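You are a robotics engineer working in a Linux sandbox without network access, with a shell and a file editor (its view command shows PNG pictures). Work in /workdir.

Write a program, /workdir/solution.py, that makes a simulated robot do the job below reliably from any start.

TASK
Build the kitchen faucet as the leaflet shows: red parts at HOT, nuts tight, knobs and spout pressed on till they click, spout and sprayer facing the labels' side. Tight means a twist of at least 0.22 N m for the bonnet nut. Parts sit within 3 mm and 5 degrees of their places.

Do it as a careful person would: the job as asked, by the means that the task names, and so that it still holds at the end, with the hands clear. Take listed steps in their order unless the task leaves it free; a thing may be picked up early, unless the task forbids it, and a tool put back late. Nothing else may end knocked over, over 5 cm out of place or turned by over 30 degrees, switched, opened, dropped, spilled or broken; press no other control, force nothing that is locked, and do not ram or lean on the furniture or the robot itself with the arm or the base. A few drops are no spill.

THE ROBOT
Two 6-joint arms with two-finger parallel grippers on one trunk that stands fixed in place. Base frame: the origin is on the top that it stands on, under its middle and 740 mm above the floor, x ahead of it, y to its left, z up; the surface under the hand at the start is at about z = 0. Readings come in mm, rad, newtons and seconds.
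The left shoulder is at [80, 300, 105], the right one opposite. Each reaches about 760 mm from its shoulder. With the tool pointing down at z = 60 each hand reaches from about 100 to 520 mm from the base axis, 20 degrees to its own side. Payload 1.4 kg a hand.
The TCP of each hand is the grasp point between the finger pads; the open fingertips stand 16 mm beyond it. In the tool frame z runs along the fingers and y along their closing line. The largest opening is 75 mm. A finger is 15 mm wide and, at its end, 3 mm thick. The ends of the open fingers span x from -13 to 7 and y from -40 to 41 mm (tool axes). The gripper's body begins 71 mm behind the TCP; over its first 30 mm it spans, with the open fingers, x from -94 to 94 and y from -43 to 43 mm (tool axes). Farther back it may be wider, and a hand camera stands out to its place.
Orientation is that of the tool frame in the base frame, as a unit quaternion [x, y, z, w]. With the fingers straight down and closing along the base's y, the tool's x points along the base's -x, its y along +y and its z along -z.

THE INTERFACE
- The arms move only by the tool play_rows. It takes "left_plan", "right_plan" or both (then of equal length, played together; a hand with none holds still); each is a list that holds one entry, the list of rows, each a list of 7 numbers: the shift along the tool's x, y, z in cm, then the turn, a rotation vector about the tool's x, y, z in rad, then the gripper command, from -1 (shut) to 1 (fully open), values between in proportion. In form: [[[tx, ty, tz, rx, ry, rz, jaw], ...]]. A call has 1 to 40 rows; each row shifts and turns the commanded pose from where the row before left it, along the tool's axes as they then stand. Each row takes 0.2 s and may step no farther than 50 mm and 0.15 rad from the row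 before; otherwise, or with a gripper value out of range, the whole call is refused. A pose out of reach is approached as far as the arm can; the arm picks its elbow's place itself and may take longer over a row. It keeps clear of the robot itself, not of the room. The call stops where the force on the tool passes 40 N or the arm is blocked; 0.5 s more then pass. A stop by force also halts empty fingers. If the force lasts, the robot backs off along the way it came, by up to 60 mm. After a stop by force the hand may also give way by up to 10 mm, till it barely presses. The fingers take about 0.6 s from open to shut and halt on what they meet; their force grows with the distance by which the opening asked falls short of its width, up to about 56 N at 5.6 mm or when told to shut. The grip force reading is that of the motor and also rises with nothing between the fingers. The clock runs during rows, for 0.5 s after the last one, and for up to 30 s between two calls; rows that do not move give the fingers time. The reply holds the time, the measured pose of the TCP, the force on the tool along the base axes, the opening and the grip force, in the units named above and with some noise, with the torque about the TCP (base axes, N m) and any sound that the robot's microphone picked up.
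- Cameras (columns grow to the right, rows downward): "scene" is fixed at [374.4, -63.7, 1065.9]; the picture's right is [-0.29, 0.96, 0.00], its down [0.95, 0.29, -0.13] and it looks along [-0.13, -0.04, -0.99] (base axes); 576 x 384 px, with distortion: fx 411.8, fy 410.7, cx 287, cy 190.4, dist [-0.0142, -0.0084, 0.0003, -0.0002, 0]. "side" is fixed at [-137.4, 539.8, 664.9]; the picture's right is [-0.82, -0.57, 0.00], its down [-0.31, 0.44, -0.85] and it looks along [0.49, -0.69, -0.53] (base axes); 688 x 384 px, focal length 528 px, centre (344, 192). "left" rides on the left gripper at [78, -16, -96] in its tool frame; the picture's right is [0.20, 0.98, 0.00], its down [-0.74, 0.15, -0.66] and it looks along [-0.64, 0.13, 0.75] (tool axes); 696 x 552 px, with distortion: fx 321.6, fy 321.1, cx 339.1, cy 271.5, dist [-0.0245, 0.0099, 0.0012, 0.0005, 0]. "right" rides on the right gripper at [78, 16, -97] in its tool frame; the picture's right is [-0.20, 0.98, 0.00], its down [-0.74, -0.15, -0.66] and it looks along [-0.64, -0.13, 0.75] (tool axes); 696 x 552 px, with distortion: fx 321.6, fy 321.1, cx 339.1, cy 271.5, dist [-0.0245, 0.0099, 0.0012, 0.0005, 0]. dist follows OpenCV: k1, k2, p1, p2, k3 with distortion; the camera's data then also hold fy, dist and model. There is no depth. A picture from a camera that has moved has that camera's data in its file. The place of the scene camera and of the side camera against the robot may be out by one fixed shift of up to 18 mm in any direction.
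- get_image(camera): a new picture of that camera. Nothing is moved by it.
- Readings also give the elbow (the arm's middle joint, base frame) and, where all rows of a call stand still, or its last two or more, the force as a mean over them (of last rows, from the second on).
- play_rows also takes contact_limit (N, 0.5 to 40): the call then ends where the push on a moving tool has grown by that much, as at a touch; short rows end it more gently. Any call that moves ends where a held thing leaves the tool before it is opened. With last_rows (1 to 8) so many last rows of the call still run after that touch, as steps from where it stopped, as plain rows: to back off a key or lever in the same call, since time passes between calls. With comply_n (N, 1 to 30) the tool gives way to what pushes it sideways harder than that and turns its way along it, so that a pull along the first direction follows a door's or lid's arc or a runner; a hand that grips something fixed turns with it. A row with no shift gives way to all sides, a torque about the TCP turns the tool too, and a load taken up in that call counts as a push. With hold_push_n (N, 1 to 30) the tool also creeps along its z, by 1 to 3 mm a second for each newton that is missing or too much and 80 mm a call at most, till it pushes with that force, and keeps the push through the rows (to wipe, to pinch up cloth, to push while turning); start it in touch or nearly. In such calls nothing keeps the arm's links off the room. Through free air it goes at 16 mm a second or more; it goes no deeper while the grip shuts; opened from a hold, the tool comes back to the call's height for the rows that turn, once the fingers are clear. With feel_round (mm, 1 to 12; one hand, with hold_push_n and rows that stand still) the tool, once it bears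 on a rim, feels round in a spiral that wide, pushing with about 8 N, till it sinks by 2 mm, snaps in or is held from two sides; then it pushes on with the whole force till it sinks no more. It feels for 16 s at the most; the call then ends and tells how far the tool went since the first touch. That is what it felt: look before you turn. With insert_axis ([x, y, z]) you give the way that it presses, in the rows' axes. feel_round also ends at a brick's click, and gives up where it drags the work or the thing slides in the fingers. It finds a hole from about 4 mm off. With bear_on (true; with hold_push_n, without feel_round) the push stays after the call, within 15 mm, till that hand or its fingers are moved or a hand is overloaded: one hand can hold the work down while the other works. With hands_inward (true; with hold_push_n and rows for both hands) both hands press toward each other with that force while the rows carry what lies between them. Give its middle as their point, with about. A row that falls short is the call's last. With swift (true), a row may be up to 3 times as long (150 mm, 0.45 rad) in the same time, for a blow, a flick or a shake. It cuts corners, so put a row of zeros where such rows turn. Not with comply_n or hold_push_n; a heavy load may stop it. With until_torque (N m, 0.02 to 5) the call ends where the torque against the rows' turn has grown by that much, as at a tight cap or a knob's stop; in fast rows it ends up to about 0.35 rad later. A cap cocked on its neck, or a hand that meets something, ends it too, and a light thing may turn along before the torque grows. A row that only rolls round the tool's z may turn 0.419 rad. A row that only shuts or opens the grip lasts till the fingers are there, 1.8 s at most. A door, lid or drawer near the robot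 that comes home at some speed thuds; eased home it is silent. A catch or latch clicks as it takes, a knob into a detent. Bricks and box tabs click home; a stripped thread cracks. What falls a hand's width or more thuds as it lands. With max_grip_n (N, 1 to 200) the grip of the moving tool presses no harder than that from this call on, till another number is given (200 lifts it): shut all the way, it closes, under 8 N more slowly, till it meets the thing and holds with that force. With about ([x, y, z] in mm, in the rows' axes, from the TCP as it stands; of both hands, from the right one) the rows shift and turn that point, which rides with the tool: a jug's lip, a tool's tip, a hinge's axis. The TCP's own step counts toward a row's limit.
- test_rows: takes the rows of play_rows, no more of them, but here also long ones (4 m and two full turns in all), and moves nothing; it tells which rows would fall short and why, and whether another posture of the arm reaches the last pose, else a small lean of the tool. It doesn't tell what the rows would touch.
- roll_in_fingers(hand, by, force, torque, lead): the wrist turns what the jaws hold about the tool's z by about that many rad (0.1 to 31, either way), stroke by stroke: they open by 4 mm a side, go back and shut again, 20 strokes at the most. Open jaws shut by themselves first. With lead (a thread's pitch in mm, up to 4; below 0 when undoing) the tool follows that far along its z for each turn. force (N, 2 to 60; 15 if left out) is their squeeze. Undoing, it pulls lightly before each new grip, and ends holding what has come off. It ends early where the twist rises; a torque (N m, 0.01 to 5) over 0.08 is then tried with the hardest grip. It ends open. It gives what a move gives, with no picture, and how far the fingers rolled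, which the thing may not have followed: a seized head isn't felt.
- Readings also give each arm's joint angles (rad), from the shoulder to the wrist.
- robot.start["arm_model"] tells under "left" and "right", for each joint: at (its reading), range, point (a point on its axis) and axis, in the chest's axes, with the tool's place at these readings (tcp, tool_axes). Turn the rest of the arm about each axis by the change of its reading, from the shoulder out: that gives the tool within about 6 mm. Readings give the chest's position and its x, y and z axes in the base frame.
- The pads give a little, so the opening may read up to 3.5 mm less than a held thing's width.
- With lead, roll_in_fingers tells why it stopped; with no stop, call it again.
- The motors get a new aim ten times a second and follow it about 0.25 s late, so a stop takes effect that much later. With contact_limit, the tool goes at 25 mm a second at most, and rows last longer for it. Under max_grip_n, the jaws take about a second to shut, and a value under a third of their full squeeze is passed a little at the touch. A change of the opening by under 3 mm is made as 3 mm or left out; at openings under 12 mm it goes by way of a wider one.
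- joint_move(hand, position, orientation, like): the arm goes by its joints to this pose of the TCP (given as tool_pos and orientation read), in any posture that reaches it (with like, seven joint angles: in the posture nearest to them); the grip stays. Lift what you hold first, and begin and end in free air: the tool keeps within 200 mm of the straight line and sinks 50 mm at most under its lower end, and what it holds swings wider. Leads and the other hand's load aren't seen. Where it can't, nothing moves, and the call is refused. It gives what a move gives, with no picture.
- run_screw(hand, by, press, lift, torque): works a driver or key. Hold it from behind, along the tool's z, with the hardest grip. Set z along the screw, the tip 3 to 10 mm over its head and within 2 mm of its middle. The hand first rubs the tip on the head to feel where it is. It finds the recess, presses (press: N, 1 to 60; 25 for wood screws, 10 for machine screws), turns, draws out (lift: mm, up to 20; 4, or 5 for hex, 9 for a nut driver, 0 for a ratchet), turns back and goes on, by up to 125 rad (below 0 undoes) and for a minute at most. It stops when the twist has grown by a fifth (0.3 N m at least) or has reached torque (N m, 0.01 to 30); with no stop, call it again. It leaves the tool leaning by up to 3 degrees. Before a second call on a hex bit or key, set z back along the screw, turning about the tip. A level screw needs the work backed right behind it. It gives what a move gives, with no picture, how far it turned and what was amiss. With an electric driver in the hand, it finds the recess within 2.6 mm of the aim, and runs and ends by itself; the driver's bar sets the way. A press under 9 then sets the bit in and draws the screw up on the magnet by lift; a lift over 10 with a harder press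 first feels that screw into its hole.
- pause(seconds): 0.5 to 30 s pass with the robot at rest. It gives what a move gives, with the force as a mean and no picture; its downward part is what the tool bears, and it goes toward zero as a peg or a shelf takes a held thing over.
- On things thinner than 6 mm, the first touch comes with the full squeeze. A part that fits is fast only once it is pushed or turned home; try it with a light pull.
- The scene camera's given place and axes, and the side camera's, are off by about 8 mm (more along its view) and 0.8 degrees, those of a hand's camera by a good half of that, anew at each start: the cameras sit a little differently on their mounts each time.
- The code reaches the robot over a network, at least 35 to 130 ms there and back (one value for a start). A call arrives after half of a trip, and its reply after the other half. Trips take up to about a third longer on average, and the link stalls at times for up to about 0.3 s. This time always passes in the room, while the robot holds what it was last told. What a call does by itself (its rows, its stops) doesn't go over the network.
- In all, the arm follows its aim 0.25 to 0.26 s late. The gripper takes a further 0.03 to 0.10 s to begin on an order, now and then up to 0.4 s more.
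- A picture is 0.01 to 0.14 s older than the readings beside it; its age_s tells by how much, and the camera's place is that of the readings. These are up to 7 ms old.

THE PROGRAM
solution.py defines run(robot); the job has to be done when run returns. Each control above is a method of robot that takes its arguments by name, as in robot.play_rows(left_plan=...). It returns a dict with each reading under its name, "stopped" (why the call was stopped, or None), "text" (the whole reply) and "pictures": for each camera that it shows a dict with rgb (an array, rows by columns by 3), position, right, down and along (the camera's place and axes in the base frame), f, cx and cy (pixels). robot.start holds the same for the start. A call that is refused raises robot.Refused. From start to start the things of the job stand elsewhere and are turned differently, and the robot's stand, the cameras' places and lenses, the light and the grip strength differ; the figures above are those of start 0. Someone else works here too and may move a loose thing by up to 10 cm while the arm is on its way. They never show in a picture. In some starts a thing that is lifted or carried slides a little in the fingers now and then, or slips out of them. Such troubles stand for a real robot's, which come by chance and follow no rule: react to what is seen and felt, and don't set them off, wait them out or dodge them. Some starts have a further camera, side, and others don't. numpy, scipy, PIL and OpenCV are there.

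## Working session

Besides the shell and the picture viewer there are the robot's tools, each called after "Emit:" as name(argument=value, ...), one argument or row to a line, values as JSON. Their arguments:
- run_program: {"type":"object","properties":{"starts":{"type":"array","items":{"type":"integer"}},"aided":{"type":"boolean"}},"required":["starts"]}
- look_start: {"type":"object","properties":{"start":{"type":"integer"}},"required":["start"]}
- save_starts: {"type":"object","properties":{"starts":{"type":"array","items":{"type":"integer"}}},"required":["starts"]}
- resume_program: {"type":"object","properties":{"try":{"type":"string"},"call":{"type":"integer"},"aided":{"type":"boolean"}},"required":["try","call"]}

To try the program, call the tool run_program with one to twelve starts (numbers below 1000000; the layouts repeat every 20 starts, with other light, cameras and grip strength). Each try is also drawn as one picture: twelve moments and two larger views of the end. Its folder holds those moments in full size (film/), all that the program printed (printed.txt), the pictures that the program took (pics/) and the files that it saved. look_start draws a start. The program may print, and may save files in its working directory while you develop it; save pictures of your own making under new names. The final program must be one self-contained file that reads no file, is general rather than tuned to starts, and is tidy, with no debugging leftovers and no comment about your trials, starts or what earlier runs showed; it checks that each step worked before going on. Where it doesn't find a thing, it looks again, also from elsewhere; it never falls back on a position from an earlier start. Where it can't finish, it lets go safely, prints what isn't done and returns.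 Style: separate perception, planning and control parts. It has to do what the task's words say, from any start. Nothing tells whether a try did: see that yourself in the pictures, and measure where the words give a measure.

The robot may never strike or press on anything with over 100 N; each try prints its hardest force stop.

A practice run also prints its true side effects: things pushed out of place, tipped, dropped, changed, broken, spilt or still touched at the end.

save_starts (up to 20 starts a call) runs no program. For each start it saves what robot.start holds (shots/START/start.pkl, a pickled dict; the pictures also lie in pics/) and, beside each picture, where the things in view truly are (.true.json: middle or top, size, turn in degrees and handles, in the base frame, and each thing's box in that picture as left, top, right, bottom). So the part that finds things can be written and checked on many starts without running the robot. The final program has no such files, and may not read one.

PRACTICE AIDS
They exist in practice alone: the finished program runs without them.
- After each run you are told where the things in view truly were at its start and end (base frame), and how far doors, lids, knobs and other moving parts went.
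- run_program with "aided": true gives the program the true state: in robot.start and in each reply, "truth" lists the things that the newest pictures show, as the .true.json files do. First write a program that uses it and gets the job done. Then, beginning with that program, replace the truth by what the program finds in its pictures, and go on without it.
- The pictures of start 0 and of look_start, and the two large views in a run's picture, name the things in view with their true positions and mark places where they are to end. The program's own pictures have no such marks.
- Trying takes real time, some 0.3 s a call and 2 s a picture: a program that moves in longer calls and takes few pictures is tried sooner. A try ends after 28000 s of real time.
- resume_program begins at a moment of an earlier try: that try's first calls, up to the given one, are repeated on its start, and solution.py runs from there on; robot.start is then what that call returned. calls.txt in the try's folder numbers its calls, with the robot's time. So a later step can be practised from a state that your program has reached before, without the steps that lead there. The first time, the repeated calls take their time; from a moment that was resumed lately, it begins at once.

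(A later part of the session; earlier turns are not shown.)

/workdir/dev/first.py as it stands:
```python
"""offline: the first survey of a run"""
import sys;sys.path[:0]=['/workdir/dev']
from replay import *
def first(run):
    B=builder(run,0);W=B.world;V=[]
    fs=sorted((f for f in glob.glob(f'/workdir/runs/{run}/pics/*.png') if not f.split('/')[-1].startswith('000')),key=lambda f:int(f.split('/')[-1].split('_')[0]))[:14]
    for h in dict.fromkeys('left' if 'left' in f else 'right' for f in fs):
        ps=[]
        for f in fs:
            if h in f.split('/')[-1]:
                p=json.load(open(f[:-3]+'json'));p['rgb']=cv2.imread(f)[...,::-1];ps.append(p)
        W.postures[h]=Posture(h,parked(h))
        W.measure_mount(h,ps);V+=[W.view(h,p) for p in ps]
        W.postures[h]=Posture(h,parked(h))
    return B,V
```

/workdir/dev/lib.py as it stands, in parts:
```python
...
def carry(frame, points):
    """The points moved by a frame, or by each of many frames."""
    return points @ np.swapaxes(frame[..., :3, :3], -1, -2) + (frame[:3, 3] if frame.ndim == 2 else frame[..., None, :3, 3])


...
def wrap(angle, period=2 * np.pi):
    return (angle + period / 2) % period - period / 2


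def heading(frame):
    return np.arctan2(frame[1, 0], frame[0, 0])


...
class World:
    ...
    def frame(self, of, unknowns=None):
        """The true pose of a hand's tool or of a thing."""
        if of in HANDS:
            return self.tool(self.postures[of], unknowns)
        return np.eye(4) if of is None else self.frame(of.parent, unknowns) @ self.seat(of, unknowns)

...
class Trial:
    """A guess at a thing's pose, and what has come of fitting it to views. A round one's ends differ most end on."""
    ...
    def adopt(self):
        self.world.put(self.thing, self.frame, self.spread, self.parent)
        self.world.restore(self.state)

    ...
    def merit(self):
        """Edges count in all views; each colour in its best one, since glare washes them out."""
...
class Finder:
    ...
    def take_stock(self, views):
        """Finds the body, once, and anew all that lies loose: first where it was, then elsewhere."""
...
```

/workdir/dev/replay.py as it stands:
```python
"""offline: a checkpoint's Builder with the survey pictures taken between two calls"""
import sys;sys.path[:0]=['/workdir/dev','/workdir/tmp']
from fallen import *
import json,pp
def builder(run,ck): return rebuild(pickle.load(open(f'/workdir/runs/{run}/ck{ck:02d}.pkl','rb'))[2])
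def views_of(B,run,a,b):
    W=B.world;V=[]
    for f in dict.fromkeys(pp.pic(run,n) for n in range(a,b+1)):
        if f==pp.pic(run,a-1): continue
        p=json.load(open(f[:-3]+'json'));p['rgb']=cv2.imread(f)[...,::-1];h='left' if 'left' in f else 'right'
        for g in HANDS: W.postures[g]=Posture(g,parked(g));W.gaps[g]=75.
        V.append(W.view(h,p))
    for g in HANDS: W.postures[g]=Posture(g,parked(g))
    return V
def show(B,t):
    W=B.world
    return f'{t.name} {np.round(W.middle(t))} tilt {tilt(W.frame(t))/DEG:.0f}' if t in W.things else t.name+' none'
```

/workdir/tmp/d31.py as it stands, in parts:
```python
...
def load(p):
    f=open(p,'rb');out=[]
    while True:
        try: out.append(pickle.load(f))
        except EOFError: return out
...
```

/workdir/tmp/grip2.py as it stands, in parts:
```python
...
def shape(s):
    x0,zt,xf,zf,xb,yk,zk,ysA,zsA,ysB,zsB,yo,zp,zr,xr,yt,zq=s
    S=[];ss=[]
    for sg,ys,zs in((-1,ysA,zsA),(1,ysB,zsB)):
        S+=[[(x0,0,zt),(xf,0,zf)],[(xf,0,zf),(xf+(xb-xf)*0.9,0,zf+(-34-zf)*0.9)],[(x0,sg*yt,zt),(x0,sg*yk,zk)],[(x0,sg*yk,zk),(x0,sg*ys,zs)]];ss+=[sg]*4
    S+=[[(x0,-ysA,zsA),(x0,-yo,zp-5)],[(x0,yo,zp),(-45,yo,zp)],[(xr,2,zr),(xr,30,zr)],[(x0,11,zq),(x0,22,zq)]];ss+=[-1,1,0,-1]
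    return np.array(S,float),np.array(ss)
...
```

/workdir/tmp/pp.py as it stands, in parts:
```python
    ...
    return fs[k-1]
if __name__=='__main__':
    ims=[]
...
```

View /workdir/tmp/a.png

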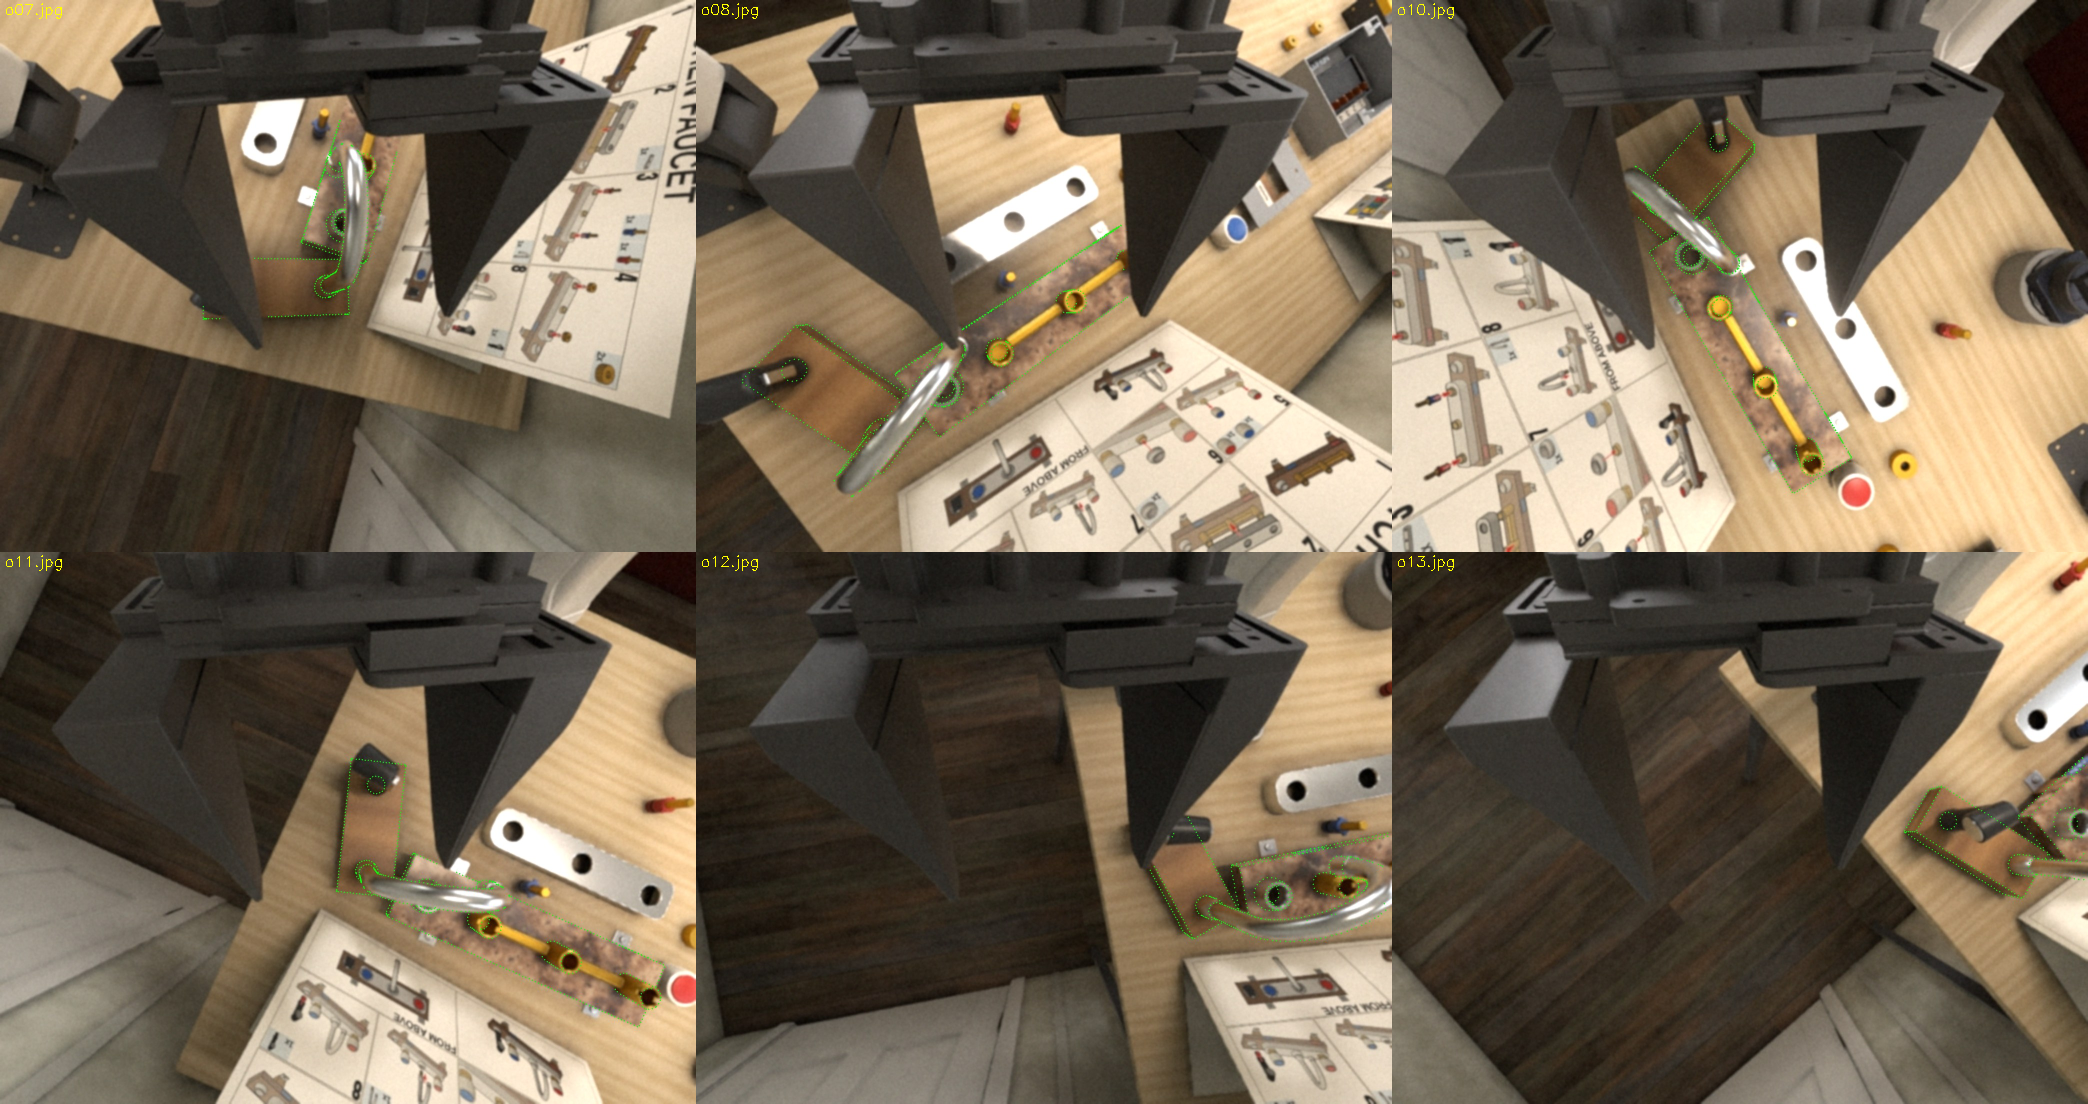

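```bash
cd /workdir && ls runs/051_start806 | grep -v "^o0\|^o1"; ls shots | tr '\n' ' '; ls shots/6/pics 2>/dev/null; ls runs/*/ck00.pkl | wc -l; grep -h "find holder\|find spout \|find side" runs/0[3-5]*/log.txt | grep "^\[3[0-9] " | cut -c1-70 | sort -k4,4 -k5,5n | awk '{print $3,$4,$5,$6}' | tr '\n' ';'; cat src/30_view.py | sed -n 1,75p
```

```text
calls.txt
ck00.pkl
ck01.pkl
ck02.pkl
ck03.pkl
ck04.pkl
ck05.pkl
ck06.pkl
ck07.pkl
ck08.pkl
ck09.pkl
film
film.png
lag.pkl
log.txt
pics
printed.txt
solution.py
0 1 10 11 12 13 14 15 16 17 18 19 2 20 21 22 23 24 25 26 27 28 29 3 30 31 32 33 34 35 36 37 38 39 4 40 41 42 43 44 45 46 47 48 49 5 50 51 52 53 54 55 56 57 58 59 6 7 8 9 000_left.json
000_left.png
000_left.true.json
000_right.json
000_right.png
000_right.true.json
000_scene.json
000_scene.png
000_scene.true.json
000_side.json
000_side.png
000_side.true.json
77
find holder 0.34 [233.8;find holder 0.34 [214.8;find holder 0.36 [230.3;find holder 0.36 [232.5;find holder 0.38 ;find holder 0.38 ;find holder 0.38 ;find holder 0.39 [327.5;find holder 0.4 [325.3;find holder 0.4 [229.3;find holder 0.4 ;find holder 0.41 ;find holder 0.41 [234.6;find holder 0.41 [327.1;find holder 0.44 [325.3;find holder 0.47 [325.1;find holder 0.5 [335.7;find side sprayer 0.0;find side sprayer 0.38;find side sprayer 0.38;find side sprayer 0.38;find side sprayer 0.44;find side sprayer 0.46;find side sprayer 0.47;find side sprayer 0.47;find side sprayer 0.47;find side sprayer 0.38;find side sprayer 0.47;find side sprayer 0.0;find side sprayer 0.38;find spout ring 0.46;find spout ring 0.47;find spout ring 0.43;find spout ring 0.49;find spout ring 0.5;find spout ring 0.45;find spout ring 0.47;find spout ring 0.48;find spout ring 0.49;find spout ring 0.49;find spout 0.37 ;find spout 0.4 ;find spout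 0.41 ;find spout 0.43 [216.8;find spout 0.46 ;find spout 0.46 ;find spout 0.47 [433.5;find spout 0.47 [364.8;find spout 0.48 ;find spout 0.49 ;
# ======================================================================================
# Perception: pictures and the fitting of outlines
# ======================================================================================

CONTRAST = np.array([[0.33, 0.34, 0.33], [1.1, -1.1, 0.0], [0.45, 0.45, -0.9]], np.float32)


def stated_pose(picture):
    u, _, v = np.linalg.svd(np.array([picture["right"], picture["down"], picture["along"]], float).T)
    return pose(picture["position"], u @ v)


def ramp(values, start, end):
    return np.clip((values - start) / (end - start), 0, 1)


def tints(rgb):
    """For each pixel the logarithms of red over green, of green over blue, and of green."""
    red, green, blue = np.moveaxis(np.log(cv2.GaussianBlur(rgb, (0, 0), 0.7) + 8), -1, 0)
    return np.stack([red - green, green - blue, green], -1)


def colour_maps(tint, glare):
    """How much each pixel looks like each of the kit's colours, from its tint relative to the table's."""
    u, v, light = np.moveaxis(tint, -1, 0)
    red, blue = ramp(u - np.maximum(v, 0), 0.2, 0.45), ramp(-u - v, 0.4, 0.65)
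    brass, grey = ramp(v - u + np.clip(u, 0, 0.2), 0.18, 0.38), ramp(-u - v, 0.1, 0.22) * (1 - blue)
    table = ramp(np.hypot(u, v), 0.1, 0.05) * ramp(light, -1.5, -1.1)
    table = np.maximum(table, 0.5 * glare * (1 - brass) * (1 - red) * (1 - blue))
    unrest = np.sqrt(np.abs(cv2.GaussianBlur(light ** 2, (0, 0), 2) - cv2.GaussianBlur(light, (0, 0), 2) ** 2))
    return {"red": red, "blue": blue, "brass": brass, "white": grey * ramp(light, -0.9, -0.4),
            "chrome": np.maximum(grey, 0.7 * ramp(unrest, 0.1, 0.25) * (1 - brass)),
            "black": ramp(-u - v, 0.1, 0.22) * ramp(light, -0.3, -0.7),
            "wood": ramp(np.hypot(u - 0.14, v - 0.14), 0.14, 0.07),
            "stone": ramp(u - v, 0.03, 0.09) * (1 - red) * (1 - blue) * (1 - grey),
            "table": table, "bare": cv2.erode(table, np.ones((3, 3)))}


class View:
    """One picture, with the arm's posture and the pose of its camera."""

    def __init__(self, picture, posture, camera):
        self.posture, self.camera = posture, camera
        self.rgb = cv2.GaussianBlur(picture["rgb"].astype(np.float32), (0, 0), 0.6)
        self.size = np.array(self.rgb.shape[1::-1])
        self.clear = np.pad(np.ones(self.size[::-1] - 8, np.uint8), 4)
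        self.colours, self.blurred = {}, {}
        self.focal = np.array([picture["f"], picture.get("fy", picture["f"])], float)
        self.centre = np.array([picture["cx"], picture["cy"]], float)
        self.distortion = np.array(picture.get("dist", np.zeros(5)), float)

    def pixels(self, local):
        """Where points given in the camera's frame show in the picture."""
        xy = np.clip(local[..., :2] / np.maximum(local[..., 2:], 5.0), -2, 2)
        x, y = xy[..., 0], xy[..., 1]
        k1, k2, p1, p2, _ = self.distortion
        r2 = x * x + y * y
        gain = 1 + r2 * (k1 + k2 * r2)
        bent = np.stack([x * gain + 2 * p1 * x * y + p2 * (r2 + 2 * x * x),
                         y * gain + 2 * p2 * x * y + p1 * (r2 + 2 * y * y)], -1)
        return bent * self.focal + self.centre

    def project(self, points):
        return self.pixels(carry(inverse(self.camera), points))

    def cover(self, mask, corners, margin):
        """Clears in a mask what lies behind the convex body with these corners."""
        local = carry(inverse(self.camera), corners)
        local = local[local[:, 2] > 5]
        if len(local) > 2:
            hull = cv2.convexHull(np.round(self.pixels(local)).astype(np.int32))
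            cv2.fillConvexPoly(mask, hull, 0)
            cv2.polylines(mask, [hull], True, 0, 2 * margin)
```

```bash
cd /workdir && python3 - <<'E'
import json
for s in (6,26,46):
    print(s,[(t['name'],t.get('middle'),t.get('turn')) for t in json.load(open(f'shots/{s}/pics/000_scene.true.json')) if t['name'] in('spout','parts holder','side sprayer')] if isinstance(json.load(open(f'shots/{s}/pics/000_scene.true.json')),list) else json.load(open(f'shots/{s}/pics/000_scene.true.json')))
E
sed -n 75,110p src/30_view.py; cat src/32_belief.py; ls -d runs/*/ck00.pkl | cut -d/ -f2 | tr '\n' ' '
```

```text
6 {'time_s': 0.0, 'things': [{'name': 'deck plate', 'centre': [255.0, -90.0, 13.0], 'size': [258.0, 54.0, 25.0], 'yaw': -91.0, 'tilt': 0, 'foot_top_z': [0.0, 25.0], 'box': [238, 167, 327, 231]}, {'name': 'red cartridge', 'centre': [136.0, -14.0, 27.0], 'size': [26.0, 20.0, 54.0], 'yaw': 162.0, 'tilt': 0, 'foot_top_z': [0.0, 54.0], 'box': [229, 215, 238, 227]}, {'name': 'blue cartridge', 'centre': [312.0, -138.0, 27.0], 'size': [26.0, 20.0, 54.0], 'yaw': 3.0, 'tilt': 0, 'foot_top_z': [0.0, 54.0], 'box': [306, 183, 313, 195]}, {'name': 'spout ring', 'centre': [156.0, -229.0, 8.0], 'size': [42.0, 42.0, 15.0], 'yaw': 108.0, 'tilt': 0, 'foot_top_z': [0.0, 15.0], 'box': [301, 249, 318, 267]}, {'name': 'side sprayer', 'centre': [271.0, -384.0, 66.0], 'size': [34.0, 49.0, 120.0], 'yaw': -12.0, 'tilt': 0, 'foot_top_z': [6.0, 126.0], 'box': [379, 232, 405, 253]}, {'name': 'bonnet nut', 'centre': [277.0, 113.0, 6.0], 'size': [35.0, 35.0, 12.0], 'yaw': 63.0, 'tilt': 0, 'foot_top_z': [0.0, 12.0], 'box': [217, 150, 230, 163]}, {'name': 'red knob', 'centre': [350.0, 92.0, 19.0], 'size': [47.0, 47.0, 37.0], 'yaw': -63.0, 'tilt': 0, 'foot_top_z': [0.0, 37.0], 'box': [236, 127, 253, 147]},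 {'name': 'bonnet nut', 'centre': [359.0, 214.0, 6.0], 'size': [35.0, 35.0, 12.0], 'yaw': 15.0, 'tilt': 0, 'foot_top_z': [0.0, 12.0], 'box': [204, 110, 216, 123]}, {'name': 'blue knob', 'centre': [438.0, 207.0, 19.0], 'size': [47.0, 47.0, 37.0], 'yaw': -39.0, 'tilt': 0, 'foot_top_z': [0.0, 37.0], 'box': [218, 84, 236, 103]}, {'name': 'spout', 'centre': [359.0, -287.0, 101.0], 'size': [27.0, 145.0, 191.0], 'yaw': -162.0, 'tilt': 1, 'foot_top_z': [3.0, 198.0], 'box': [374, 176, 403, 211]}, {'name': 'panel cover', 'centre': [345.0, 345.0, 30.0], 'size': [242.0, 160.0, 24.0], 'yaw': -180.0, 'tilt': 0, 'foot_top_z': [18.0, 42.0], 'box': [126, 58, 215, 144]}, {'name': 'cover rest', 'centre': [345.0, 345.0, 9.0], 'size': [110.0, 236.0, 18.0], 'yaw': -90.0, 'tilt': 0, 'foot_top_z': [0.0, 18.0], 'box': [129, 66, 194, 141]}, {'name': 'faucet leaflet', 'centre': [569.0, -179.0, 133.0], 'size': [420.0, 193.0, 265.0], 'yaw': -96.0, 'tilt': 0, 'foot_top_z': [0.0, 265.0], 'box': [289, 12, 477, 193]}, {'name': 'parts holder', 'centre': [325.0, -362.0, 15.0], 'size': [70.0, 170.0, 30.0], 'yaw': -72.0, 'tilt': 0, 'foot_top_z': [0.0, 30.0], 'box': [368, 193, 407, 264]}, {'name': 'panel leaflet', 'centre': [614.0, 620.0, 133.0], 'size': [420.0, 193.0, 265.0], 'yaw': -90.0, 'tilt': 0, 'foot_top_z': [0.0, 265.0], 'box': [89, -7, 222, 36]}]}
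26 {'time_s': 0.0, 'things': [{'name': 'deck plate', 'centre': [255.0, -90.0, 13.0], 'size': [258.0, 54.0, 25.0], 'yaw': -91.0, 'tilt': 0, 'foot_top_z': [0.0, 25.0], 'box': [244, 175, 309, 252]}, {'name': 'red cartridge', 'centre': [136.0, -14.0, 27.0], 'size': [26.0, 20.0, 54.0], 'yaw': 162.0, 'tilt': 0, 'foot_top_z': [0.0, 54.0], 'box': [320, 201, 330, 213]}, {'name': 'blue cartridge', 'centre': [312.0, -138.0, 27.0], 'size': [26.0, 20.0, 54.0], 'yaw': 3.0, 'tilt': 0, 'foot_top_z': [0.0, 54.0], 'box': [244, 203, 253, 215]}, {'name': 'spout ring', 'centre': [156.0, -229.0, 8.0], 'size': [42.0, 42.0, 15.0], 'yaw': 108.0, 'tilt': 0, 'foot_top_z': [0.0, 15.0], 'box': [268, 154, 282, 167]}, {'name': 'side sprayer', 'centre': [271.0, -384.0, 66.0], 'size': [34.0, 49.0, 120.0], 'yaw': -12.0, 'tilt': 0, 'foot_top_z': [6.0, 126.0], 'box': [202, 116, 220, 145]}, {'name': 'bonnet nut', 'centre': [277.0, 113.0, 6.0], 'size': [35.0, 35.0, 12.0], 'yaw': 63.0, 'tilt': 0, 'foot_top_z': [0.0, 12.0], 'box': [306, 268, 319, 281]}, {'name': 'red knob', 'centre': [350.0, 92.0, 19.0], 'size': [47.0, 47.0, 37.0], 'yaw': -63.0, 'tilt': 0, 'foot_top_z': [0.0, 37.0], 'box': [277, 274, 295, 293]}, {'name': 'bonnet nut', 'centre': [359.0, 214.0, 6.0], 'size': [35.0, 35.0, 12.0], 'yaw': 15.0, 'tilt': 0, 'foot_top_z': [0.0, 12.0], 'box': [305, 319, 319, 333]}, {'name': 'blue knob', 'centre': [438.0, 207.0, 19.0], 'size': [47.0, 47.0, 37.0], 'yaw': -39.0, 'tilt': 0, 'foot_top_z': [0.0, 37.0], 'box': [275, 333, 294, 354]}, {'name': 'spout', 'centre': [359.0, -287.0, 101.0], 'size': [27.0, 145.0, 191.0], 'yaw': -162.0, 'tilt': 1, 'foot_top_z': [3.0, 198.0], 'box': [180, 145, 222, 181]}, {'name': 'panel cover', 'centre': [345.0, 345.0, 30.0], 'size': [242.0, 160.0, 24.0], 'yaw': -180.0, 'tilt': 0, 'foot_top_z':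 [18.0, 42.0], 'box': [299, 309, 411, 389]}, {'name': 'cover rest', 'centre': [345.0, 345.0, 9.0], 'size': [110.0, 236.0, 18.0], 'yaw': -90.0, 'tilt': 0, 'foot_top_z': [0.0, 18.0]}, {'name': 'faucet leaflet', 'centre': [569.0, -179.0, 133.0], 'size': [420.0, 193.0, 265.0], 'yaw': -96.0, 'tilt': 0, 'foot_top_z': [0.0, 265.0], 'box': [68, 156, 229, 343]}, {'name': 'parts holder', 'centre': [325.0, -362.0, 15.0], 'size': [70.0, 170.0, 30.0], 'yaw': -72.0, 'tilt': 0, 'foot_top_z': [0.0, 30.0], 'box': [189, 132, 231, 175]}, {'name': 'panel leaflet', 'centre': [614.0, 620.0, 133.0], 'size': [420.0, 193.0, 265.0], 'yaw': -90.0, 'tilt': 0, 'foot_top_z': [0.0, 265.0]}]}
46 {'time_s': 0.0, 'things': [{'name': 'deck plate', 'centre': [255.0, -90.0, 13.0], 'size': [258.0, 54.0, 25.0], 'yaw': -91.0, 'tilt': 0, 'foot_top_z': [0.0, 25.0], 'box': [227, 164, 315, 225]}, {'name': 'red cartridge', 'centre': [136.0, -14.0, 27.0], 'size': [26.0, 20.0, 54.0], 'yaw': 162.0, 'tilt': 0, 'foot_top_z': [0.0, 54.0], 'box': [220, 213, 229, 224]}, {'name': 'blue cartridge', 'centre': [312.0, -138.0, 27.0], 'size': [26.0, 20.0, 54.0], 'yaw': 3.0, 'tilt': 0, 'foot_top_z': [0.0, 54.0], 'box': [294, 178, 303, 190]}, {'name': 'spout ring', 'centre': [156.0, -229.0, 8.0], 'size': [42.0, 42.0, 15.0], 'yaw': 108.0, 'tilt': 0, 'foot_top_z': [0.0, 15.0], 'box': [292, 244, 309, 261]}, {'name': 'side sprayer', 'centre': [271.0, -384.0, 66.0], 'size': [34.0, 49.0, 120.0], 'yaw': -12.0, 'tilt': 0, 'foot_top_z': [6.0, 126.0], 'box': [369, 225, 394, 245]}, {'name': 'bonnet nut', 'centre': [277.0, 113.0, 6.0], 'size': [35.0, 35.0, 12.0], 'yaw': 63.0, 'tilt': 0, 'foot_top_z': [0.0, 12.0], 'box': [204, 148, 218, 161]}, {'name': 'red knob', 'centre': [350.0, 92.0, 19.0], 'size': [47.0, 47.0, 37.0], 'yaw': -63.0, 'tilt':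 0, 'foot_top_z': [0.0, 37.0], 'box': [222, 125, 240, 143]}, {'name': 'bonnet nut', 'centre': [359.0, 214.0, 6.0], 'size': [35.0, 35.0, 12.0], 'yaw': 15.0, 'tilt': 0, 'foot_top_z': [0.0, 12.0], 'box': [189, 107, 202, 120]}, {'name': 'blue knob', 'centre': [438.0, 207.0, 19.0], 'size': [47.0, 47.0, 37.0], 'yaw': -39.0, 'tilt': 0, 'foot_top_z': [0.0, 37.0], 'box': [202, 81, 220, 100]}, {'name': 'spout', 'centre': [359.0, -287.0, 101.0], 'size': [27.0, 145.0, 191.0], 'yaw': -162.0, 'tilt': 1, 'foot_top_z': [3.0, 198.0], 'box': [365, 171, 391, 203]}, {'name': 'panel cover', 'centre': [345.0, 345.0, 30.0], 'size': [242.0, 160.0, 24.0], 'yaw': -180.0, 'tilt': 0, 'foot_top_z': [18.0, 42.0], 'box': [111, 55, 199, 144]}, {'name': 'cover rest', 'centre': [345.0, 345.0, 9.0], 'size': [110.0, 236.0, 18.0], 'yaw': -90.0, 'tilt': 0, 'foot_top_z': [0.0, 18.0], 'box': [114, 64, 177, 140]}, {'name': 'faucet leaflet', 'centre': [569.0, -179.0, 133.0], 'size': [420.0, 193.0, 265.0], 'yaw': -96.0, 'tilt': 0, 'foot_top_z': [0.0, 265.0], 'box': [274, 7, 461, 184]}, {'name': 'parts holder', 'centre': [325.0, -362.0, 15.0], 'size': [70.0, 170.0, 30.0], 'yaw': -72.0, 'tilt': 0, 'foot_top_z': [0.0, 30.0], 'box': [358, 185, 395, 255]}, {'name': 'panel leaflet', 'centre': [614.0, 620.0, 133.0], 'size': [420.0, 193.0, 265.0], 'yaw': -90.0, 'tilt': 0, 'foot_top_z': [0.0, 265.0], 'box': [71, -7, 201, 34]}]}

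    def shows(self, pixels):
        return sample(self.clear, pixels) > 0

    def likeness(self, colour, pixels, blur):
        key = colour, max(1, round(blur / 2))
        if key not in self.blurred:
            self.blurred[key] = cv2.GaussianBlur(self.colours[colour], (0, 0), key[1])
        return np.where(self.shows(pixels), sample(self.blurred[key], pixels) / 255, 0.3)

    def normals(self, local, directions):
        step = unit(self.pixels(local + 0.2 * directions) - self.pixels(local))
        return np.stack([-step[..., 1], step[..., 0]], -1)

    def edges(self, pixels, normals, window):
        """For each pixel the likeliest edge along its normal: the offset to it and its contrast."""
        steps = np.arange(-window - 1.5, window + 1.51, 0.5)
        sideways = normals[:, None, None, ::-1] * [1, -1] * np.array([-1.0, 0.0, 1.0])[:, None]
        places = pixels[:, None, None] + steps[:, None, None] * normals[:, None, None] + sideways
        profile = sample(self.rgb, places).mean(2) @ CONTRAST.T
        slope = np.linalg.norm(profile[:, 2:] - profile[:, :-2], axis=2)
        level = profile[:, :, 0].mean(1, keepdims=True) + 15
        left, middle, right = slope[:, :-2], slope[:, 1:-1], slope[:, 2:]
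        peak = (middle > left) & (middle >= right)
        merit = peak * np.sqrt(middle) * np.exp(-0.5 * (steps[2:-2] / window) ** 2 * 2)
        at = np.arange(len(pixels)), merit.argmax(1)
        bend = np.minimum(left[at] - 2 * middle[at] + right[at], -1e-6)
        offset = steps[2:-2][at[1]] + 0.25 * np.clip((left[at] - right[at]) / bend, -1, 1)
        return offset, peak[at] * middle[at] / level[:, 0]

    def contrast(self, pixels, normals, reach):
        """How strongly the picture changes across each pixel's normal, from 0 to 1."""
        a = sample(self.rgb, pixels + reach * normals) @ CONTRAST.T
        b = sample(self.rgb, pixels - reach * normals) @ CONTRAST.T
        change = np.linalg.norm(a - b, axis=-1) / (0.5 * (a[..., 0] + b[..., 0]) + 15)
        return np.where(self.shows(pixels), change / (change + 0.15), 0.25)


class Outline:
    """The edges that a thing shows in a view, and how they move with a filter's unknowns."""

    def __init__(self, view, points, directions, to_camera, unknowns, columns, share=1.0):
        self.view, self.points, self.directions, self.to_camera, self.share = view, points, directions, to_camera, share
        self.gains, frame = np.zeros((6, len(unknowns))), to_camera(unknowns)
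        for column in columns:
            step = 1e-4 * (np.arange(len(unknowns)) == column)
            self.gains[:, column] = difference(to_camera(unknowns + step), frame) / 1e-4

    def place(self, unknowns, points=None):
        """The points' pixels, and how these move with a nudge of the thing in the camera's frame."""
        frame = self.to_camera(unknowns)
        local = carry(frame, self.points if points is None else points)
        depth = np.maximum(local[:, 2], 5.0)[:, None, None]
        slopes = np.concatenate([np.broadcast_to(np.eye(2), (len(local), 2, 2)), -local[:, :2, None] / depth], 2)
        slopes = slopes * self.view.focal[:, None] / depth
        return self.view.pixels(local), np.concatenate([slopes, np.cross((local - frame[:3, 3])[:, None], slopes)], 2)

    def normals(self, unknowns):
        frame = self.to_camera(unknowns)
        return self.view.normals(carry(frame, self.points), self.directions @ frame[:3, :3].T)

    def match(self, unknowns, window):
        """For each point: how far its edge lies off, how a nudge changes that, and how far to trust it."""
        (pixels, slopes), normals = self.place(unknowns), self.normals(unknowns)
        offsets, contrast = self.view.edges(pixels, normals, window)
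        trust = contrast ** 2 / (contrast ** 2 + 0.04 ** 2) * self.view.shows(pixels)
        return offsets, np.einsum("ni,nij->nj", normals, slopes), trust

    def likeness(self, unknowns, spots):
        """For each colour, how well the picture agrees with the thing's spots of it."""
        return {colour: self.view.likeness(colour, self.place(unknowns, points)[0], 1).mean() for colour, points in spots.items()}

    def boldness(self, unknowns):
        """The contrast across all of the outline, less what plain ground would give."""
        return np.sum(self.view.contrast(self.place(unknowns)[0], self.normals(unknowns), 1.3) - 0.33)

    def support(self, unknowns):
        """The share of the points that have an edge right where they show; long straight runs count less."""
        offsets, _, trust = self.match(unknowns, 2)
        shown, normals = self.view.shows(self.place(unknowns)[0]), self.normals(unknowns)
        weights = shown / (0.2 + np.mean(np.exp(25 * ((normals @ normals[::3].T) ** 2 - 1)), 1))
        return weights @ (trust * (np.abs(offsets) < 0.9)) / max(weights.sum(), 25)


class Belief:
    """A Kalman filter over named groups of unknowns."""
    PIXEL_NOISE = 1.5

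    def __init__(self):
        self.slots, self.mean, self.covariance = {}, np.zeros(0), np.zeros((0, 0))

    def restart(self, key, spread, mean=0.0):
        if key not in self.slots:
            self.slots[key] = slice(len(self.mean), len(self.mean) + len(spread))
            self.mean, self.covariance = np.pad(self.mean, (0, len(spread))), np.pad(self.covariance, (0, len(spread)))
        self.loosen(key, spread, keep=0.0)
        self.mean[self.slots[key]] = mean

    def loosen(self, key, spread, keep=1.0):
        """Keeps a share of a group's values and adds doubt to them."""
        slot, keep = self.slots[key], np.broadcast_to(keep, np.shape(spread))
        self.mean[slot] *= keep
        self.covariance[slot] *= keep[:, None]
        self.covariance[:, slot] *= keep
        self.covariance[slot, slot] += np.diag(np.square(spread))

    def columns(self, keys):
        return [k for key in keys for k in range(len(self.mean))[self.slots[key]]]

    def learn(self, predict, observed, noise):
        """Takes in that a function of the unknowns was observed to have these values."""
        expected = predict(self.mean)
        slopes = np.array([predict(self.mean + step) - expected for step in 1e-4 * np.eye(len(self.mean))]).T / 1e-4
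        cross = self.covariance @ slopes.T
        gain = cross @ np.linalg.inv(slopes @ cross + np.diag(np.broadcast_to(noise, expected.shape) ** 2))
        self.mean, self.covariance = self.mean + gain @ (observed - expected), self.covariance - gain @ cross.T

    def fit(self, outlines, windows, start=None):
        """The mean and covariance that the outlines' edges lead to; nothing is changed yet."""
        gains = np.vstack([outline.gains for outline in outlines])
        cross = self.covariance @ gains.T
        spread, unknowns = gains @ cross, self.mean if start is None else start
        for window in windows:
            matches = [outline.match(unknowns, window) for outline in outlines]
            offsets, trust = (np.concatenate([match[k] for match in matches]) for k in (0, 2))
            slopes = block_diag(*[match[1] for match in matches])
            wanted = offsets + slopes @ gains @ (unknowns - self.mean)
            for scale in np.maximum(window * np.array([0.6, 0.4, 0.3, 0.2, 0.2]), 0.5):
                misses = wanted - slopes @ (gains @ (unknowns - self.mean))
                weighted = slopes.T * trust / (1 + (misses / scale) ** 2) ** 2 / self.PIXEL_NOISE ** 2
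                told = weighted @ slopes
                share = np.linalg.inv(np.eye(len(told)) + told @ spread)
                unknowns = self.mean + cross @ share @ weighted @ wanted
        covariance = self.covariance - cross @ share @ told @ cross.T
        return unknowns, (covariance + covariance.T) / 2

    def guesses(self, outline, spots, count):
        """Searches the range of doubt, coarse to fine, for where the outline and its coloured spots fit best."""
        cross = self.covariance @ outline.gains.T
        sizes, axes = np.linalg.eigh(outline.gains @ cross)
        sizes = np.maximum(sizes, 1e-12)
        few = np.linspace(0, len(outline.points) - 1, min(len(outline.points), 120)).astype(int)
        pixels, slopes = (a[few] for a in outline.place(self.mean))
        normals, root = outline.normals(self.mean)[few], axes * np.sqrt(sizes)
        _, reach, modes = np.linalg.svd(slopes.reshape(-1, 6) @ root / np.sqrt(len(few)), full_matrices=False)
        nudges = root @ modes.T
        spots = {colour: outline.place(self.mean, points) for colour, points in spots.items()}

        def merits(cells, step):
            total = outline.view.contrast(pixels + np.einsum("nij,cj->cni", slopes @ nudges, cells), normals, step).mean(1)
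            for colour, (places, moves) in spots.items():
                places = places + np.einsum("nij,cj->cni", moves @ nudges, cells)
                total += outline.view.likeness(colour, places, step).mean(1) / len(spots)
            return total - 0.004 * np.sum(cells ** 2, 1)

        step = 1.5
        while np.prod(2 * np.floor(3.2 * reach / step) + 1) > 6000:
            step *= 1.25
        cells = lattice([np.arange(-n, n + 1) for n in np.floor(3.2 * reach / step)]) * step / reach
        cells = cells[np.linalg.norm(cells, axis=1) < 4]
        while True:
            cells = cells[spread_out(cells, merits(cells, step), step / reach, 3 * count)]
            if step < 2:
                break
            step /= 2
            around = lattice([(-1, 0, 1) if 2.5 * r > step else (0,) for r in reach]) * step / reach
            cells = (cells[:, None] + around[np.count_nonzero(around, axis=1) <= 3]).reshape(-1, 6)
        return [self.mean + cross @ (axes / sizes) @ axes.T @ nudges @ cell for cell in cells[:count]]


def overall(likeness):
    """One measure for the likeness in all colours; chrome has none of its own."""
    return np.exp(np.mean(np.log(np.add(list(likeness.values()), 0.01)))) if likeness else 0.8


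def spread_out(cells, merits, apart, count):
    """The numbers of the best cells, none of them a close neighbour of a better one."""
    chosen, merits = [], merits.copy()
    while len(chosen) < count and np.isfinite(merits.max()):
        chosen.append(merits.argmax())
        merits[np.all(np.abs(cells - cells[chosen[-1]]) < np.multiply(1.01, apart), 1)] = -np.inf
    return chosen
025_start5 026_start0 026_start5 028_start0 028_start1 028_start2 028_start3 030_start1 030_start2 030_start3 030_start4 031_start10 031_start11 031_start12 031_start3 031_start4 031_start5 031_start6 031_start7 031_start8 031_start9 033_start3 033_start4 033_start6 033_start7 033_start8 033_start9 035_start202 035_start215 035_start216 035_start217 035_start218 037_start316 037_start317 037_start318 038_start411 038_start414 038_start415 038_start416 038_start418 038_start419 041_start520 041_start521 041_start522 041_start523 041_start524 041_start525 044_start526 044_start527 044_start528 044_start529 044_start530 044_start531 045_start601 045_start603 045_start604 045_start606 045_start608 045_start619 046_start639 046_start640 046_start642 046_start645 046_start647 046_start649 047_start650 047_start651 047_start652 047_start653 047_start654 047_start655 051_start801 051_start806 051_start807 051_start813 051_start815 051_start819 
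```

```bash
cd /workdir && cat > dev/stockbench.py <<'E'
"""offline: take_stock on the first surveys of runs, against the truth"""
import sys;sys.path[:0]=['/workdir/dev']
from first import *
def truth_of(run):
    T={}
    for s in (0,20,40):
        for f in glob.glob(f"/workdir/shots/{int(run.split('start')[1])%20+s}/pics/*.true.json"):
            for t in json.load(open(f))['things']: T[t['name'].replace('parts ',''),tuple(t['centre'])]=t
    return T
ALL=[r for r in dict((r.split('start')[1],r) for r in sorted(f.split('/')[3] for f in glob.glob('/workdir/runs/*/ck00.pkl')) if r>'030').values()]
def wrong(W,t,T):
    F=W.frame(t);c=carry(F,t.shape.middle)
    tr=min((v for (n,_),v in T.items() if n==t.name),key=lambda v:np.linalg.norm(v['centre']-c))
    yaw=wrap(heading(F)-(tr['yaw']+(0 if t.name=='holder' else 90))*DEG,t.symmetry)/DEG if t.symmetry else 0
    return np.linalg.norm((tr['centre']-c)[:2]),yaw
if __name__=='__main__':
    runs=sys.argv[1:]
    if runs[0].isdigit(): runs=ALL[int(runs[0])::int(runs[1])]
    for run in runs:
        t0=time.time()
        try: B,V=first(run)
        except Exception as e: print(run,'ERR',repr(e),flush=True);continue
        W,K,F,T=B.world,B.kit,B.finder,truth_of(run);M={};BAD={}
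        find=F.find
        def f(t,v): M[t]=find(t,v);return M[t]
        F.find=f;F.map_clutter=lambda v:None
        adv=Trial.advance;last={}
        def advance(s):
            adv(s)
            if s.thing is not K.body and s.fits: s.adopt();last[s]=(s.merit(),len(s.fits)>=min(3,len(s.views)),wrong(W,s.thing,T))
        Trial.advance=advance;F.take_stock(V);Trial.advance=adv
        out=[]
        for t in [K.holder,K.spout,K.sprayer,K.plate,K.ring,*K.cartridges,*K.nuts,*K.knobs]:
            bad=max([m for s,(m,full,(d,y)) in last.items() if s.thing is t and full and d>12],default=0)
            if t not in W.things: out.append(f'{t.name} MISSING');continue
            d,y=wrong(W,t,T);y=0 if t in K.cartridges else y
            if t in (K.holder,K.spout,K.sprayer) or d>6 or M[t]<.45 or bad>M[t]-.1: out.append(f"{t.name.replace('side ','')} {M[t]:.2f}/{bad:.2f} {d:.0f}mm {y:.0f}d"+' WRONG'*int(d>9 or abs(y)>20))
        print(run,'%.0fs'%(time.time()-t0),' | '.join(out),flush=True)
E
export OMP_NUM_THREADS=1; (python3 dev/stockbench.py 0 2 > tmp/sb0a.txt 2>&1 & python3 dev/stockbench.py 1 2 > tmp/sb0b.txt 2>&1 &) ; sleep 400; cat tmp/sb0?.txt
```

```text
030_start1 33s holder 0.61/0.25 3mm -1d | spout 0.69/0.26 3mm -0d | sprayer 0.54/0.24 2mm -0d | spout ring 0.43/0.25 2mm 0d | red cartridge 0.43/0.16 2mm 0d
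033_start3 32s holder 0.62/0.36 2mm 0d | spout 0.85/0.38 2mm 0d | sprayer 0.65/0.32 1mm 0d
031_start10 32s holder 0.64/0.36 6mm 0d | spout 0.78/0.30 6mm 0d | sprayer 0.47/0.00 7mm -8d
031_start12 30s holder 0.61/0.22 1mm 0d | spout 0.53/0.32 3mm 4d | sprayer 0.64/0.00 1mm -0d | blue cartridge 0.43/0.22 2mm 0d
033_start6 26s holder 0.39/0.27 5mm -0d | spout 0.72/0.29 4mm -0d | sprayer 0.62/0.30 4mm 2d | blue cartridge 0.43/0.08 3mm 0d
033_start8 29s holder 0.71/0.30 3mm 0d | spout 0.93/0.36 3mm 1d | sprayer 0.70/0.00 4mm 1d
Traceback (most recent call last):
  File "/workdir/dev/stockbench.py", line 37, in <module>
    if t in (K.holder,K.spout,K.sprayer) or d>6 or M[t]<.45 or bad>M[t]-.1: out.append(f"{t.name.replace('side ','')} {M[t]:.2f}/{bad:.2f} {d:.0f}mm {y:.0f}d"+' WRONG'*int(d>9 or abs(y)>20))
                                                                                                                       ~^^^
KeyError: <lib.Thing object at 0x7f1c804ae6d0>
030_start2 32s holder 0.60/0.18 0mm -0d | spout 0.76/0.32 1mm 0d | sprayer 0.70/0.00 1mm -1d
033_start4 31s holder 0.63/0.30 3mm -0d | spout 0.93/0.45 2mm -0d | sprayer 0.69/0.30 3mm 1d
031_start11 32s holder 0.60/0.31 2mm 0d | spout 0.81/0.36 1mm 0d | sprayer 0.70/0.00 2mm -0d
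031_start5 29s holder 0.68/0.34 4mm 0d | spout 0.87/0.37 3mm 0d | sprayer 0.63/0.00 5mm -0d
033_start7 26s holder 0.63/0.34 2mm -0d | spout 0.81/0.34 2mm -0d | sprayer 0.67/0.00 2mm -2d
033_start9 28s holder 0.59/0.42 4mm 0d | spout 0.79/0.37 4mm 0d | sprayer 0.47/0.29 7mm -3d
Traceback (most recent call last):
  File "/workdir/dev/stockbench.py", line 37, in <module>
    if t in (K.holder,K.spout,K.sprayer) or d>6 or M[t]<.45 or bad>M[t]-.1: out.append(f"{t.name.replace('side ','')} {M[t]:.2f}/{bad:.2f} {d:.0f}mm {y:.0f}d"+' WRONG'*int(d>9 or abs(y)>20))
                                                                                                                       ~^^^
KeyError: <lib.Thing object at 0x7f017edd2ad0>
```

```bash
cd /workdir && sed -i "s/if r>'030')/if r>'030' and r[:3]!='035')/; s/M={};BAD/M=__import__('collections').defaultdict(float);BAD/" dev/stockbench.py && export OMP_NUM_THREADS=1; cat tmp/sb0?.txt | grep "^0" > tmp/sb0c.txt; R=$(cd runs; ls -d 037* 038* 041* 044* 045* 046* 047* 051*); A=$(echo $R | tr ' ' '\n' | awk 'NR%2==0'); B=$(echo $R | tr ' ' '\n' | awk 'NR%2==1'); (python3 dev/stockbench.py $A > tmp/sb0a.txt 2>&1 & python3 dev/stockbench.py $B > tmp/sb0b.txt 2>&1 &) ; sleep 570; cat tmp/sb0[ab].txt
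```

```text
037_start317 28s holder 0.50/0.29 1mm 0d | spout 0.65/0.28 0mm 0d | sprayer 0.58/0.32 1mm -0d
038_start411 28s holder 0.58/0.34 1mm -0d | spout 0.76/0.33 1mm -0d | sprayer 0.70/0.00 0mm -0d
038_start415 28s holder 0.64/0.29 4mm 0d | spout 0.84/0.34 4mm -0d | sprayer 0.47/0.00 5mm -22d WRONG
038_start418 26s holder 0.56/0.34 2mm 0d | spout 0.92/0.37 3mm 0d | sprayer 0.73/0.00 2mm -0d
041_start520 27s holder 0.61/0.36 4mm -1d | spout 0.79/0.33 3mm -1d | sprayer 0.70/0.00 5mm -1d
041_start522 27s holder 0.58/0.30 1mm 0d | spout 0.65/0.29 1mm 0d | sprayer 0.64/0.00 1mm -0d | spout ring 0.45/0.28 1mm 0d
041_start524 29s holder 0.63/0.29 4mm -0d | spout 0.82/0.39 3mm -0d | sprayer 0.61/0.00 4mm 0d
044_start526 29s holder 0.44/0.27 1mm -0d | spout 0.47/0.31 7mm -7d | sprayer 0.67/0.28 1mm 2d
044_start528 28s holder 0.63/0.20 2mm 1d | spout 0.84/0.30 2mm 1d | sprayer 0.63/0.35 4mm 1d
044_start530 29s holder 0.55/0.33 4mm -1d | spout 0.71/0.29 3mm -1d | sprayer 0.55/0.35 4mm -0d | blue cartridge 0.41/0.19 3mm 0d
045_start601 28s holder 0.67/0.28 6mm -1d | spout 0.86/0.33 6mm -1d | sprayer 0.61/0.29 5mm -0d
045_start604 30s holder 0.61/0.30 2mm -0d | spout 0.82/0.36 1mm -0d | sprayer 0.68/0.00 1mm 1d
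045_start608 30s holder 0.71/0.35 3mm 0d | spout 0.85/0.37 3mm 1d | sprayer 0.73/0.00 3mm 0d
046_start639 28s holder 0.41/0.30 3mm 0d | spout 0.77/0.33 2mm -0d | sprayer 0.52/0.36 2mm 3d
046_start642 29s holder 0.64/0.15 2mm 0d | spout 0.84/0.36 2mm 0d | sprayer 0.67/0.00 1mm -0d
046_start647 27s holder 0.55/0.27 3mm -0d | spout 0.72/0.27 3mm -0d | sprayer 0.64/0.38 4mm -2d | red cartridge 0.43/0.16 3mm 0d | blue cartridge 0.43/0.11 3mm 0d
047_start650 29s holder 0.65/0.39 0mm -1d | spout 0.83/0.31 0mm -1d | sprayer 0.56/0.33 1mm 3d
047_start652 29s holder 0.63/0.25 2mm 1d | spout 0.55/0.33 2mm 3d | sprayer 0.38/0.28 5mm 38d WRONG
047_start654 29s holder 0.56/0.30 1mm 0d | spout 0.74/0.28 1mm 0d | sprayer 0.68/0.00 1mm 0d
051_start801 28s holder 0.61/0.26 4mm -1d | spout 0.74/0.29 6mm -1d | sprayer 0.55/0.00 4mm -0d
037_start316 28s holder 0.68/0.30 2mm -1d | spout 0.86/0.31 2mm -0d | sprayer 0.68/0.18 2mm -0d
037_start318 27s holder 0.58/0.30 1mm 0d | spout 0.82/0.36 0mm -0d | sprayer 0.72/0.00 1mm 0d
038_start414 27s holder 0.58/0.29 5mm 1d | spout 0.81/0.34 4mm 1d | sprayer 0.57/0.00 7mm 0d
038_start416 27s holder 0.62/0.30 5mm -0d | spout 0.82/0.32 4mm -0d | sprayer 0.68/0.00 5mm 0d
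038_start419 27s holder 0.34/0.34 25mm -0d WRONG | spout 0.52/0.26 7mm -2d | sprayer 0.44/0.27 4mm -0d | blue cartridge 0.38/0.16 1mm 0d
041_start521 27s holder 0.71/0.30 5mm -1d | spout 0.80/0.36 5mm -1d | sprayer 0.64/0.00 3mm -0d
041_start523 30s holder 0.57/0.32 5mm 0d | spout 0.67/0.26 5mm 0d | sprayer 0.59/0.00 5mm 0d
041_start525 28s holder 0.65/0.38 2mm 0d | spout 0.83/0.33 1mm 0d | sprayer 0.63/0.00 2mm -0d
044_start527 28s holder 0.57/0.27 2mm -0d | spout 0.74/0.29 1mm -0d | sprayer 0.65/0.00 2mm -2d
044_start529 28s holder 0.53/0.40 2mm -0d | spout 0.75/0.32 2mm -0d | sprayer 0.57/0.00 3mm -0d
044_start531 28s holder 0.62/0.40 1mm 0d | spout 0.83/0.32 1mm -0d | sprayer 0.73/0.00 2mm -0d
045_start603 30s holder 0.60/0.32 3mm 0d | spout 0.77/0.30 3mm 0d | sprayer 0.62/0.25 2mm -1d | deck plate 0.63/0.57 2mm 0d
045_start606 30s holder 0.47/0.31 1mm -0d | spout 0.85/0.33 1mm -0d | sprayer 0.64/0.00 0mm 3d | blue cartridge 0.43/0.10 1mm 0d
045_start619 30s holder 0.40/0.31 3mm -0d | spout 0.62/0.28 4mm -1d | sprayer 0.55/0.00 2mm -0d | blue cartridge 0.43/0.11 1mm 0d
046_start640 29s holder 0.58/0.29 2mm 0d | spout 0.79/0.28 3mm -0d | sprayer 0.72/0.00 2mm -0d
046_start645 27s holder 0.63/0.25 4mm 0d | spout 0.69/0.26 4mm -0d | sprayer 0.62/0.00 5mm 0d | blue cartridge 0.43/0.10 4mm 0d
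046_start649 29s holder 0.60/0.37 1mm 0d | spout 0.78/0.34 2mm 0d | sprayer 0.47/0.00 2mm -8d
047_start651 29s holder 0.63/0.37 2mm 0d | spout 0.82/0.33 2mm 0d | sprayer 0.70/0.00 1mm -0d
047_start653 29s holder 0.67/0.35 3mm -0d | spout 0.77/0.31 3mm -0d | sprayer 0.68/0.00 3mm -1d
047_start655 28s holder 0.62/0.34 2mm 0d | spout 0.75/0.33 2mm -0d | sprayer 0.71/0.00 2mm 1d
```

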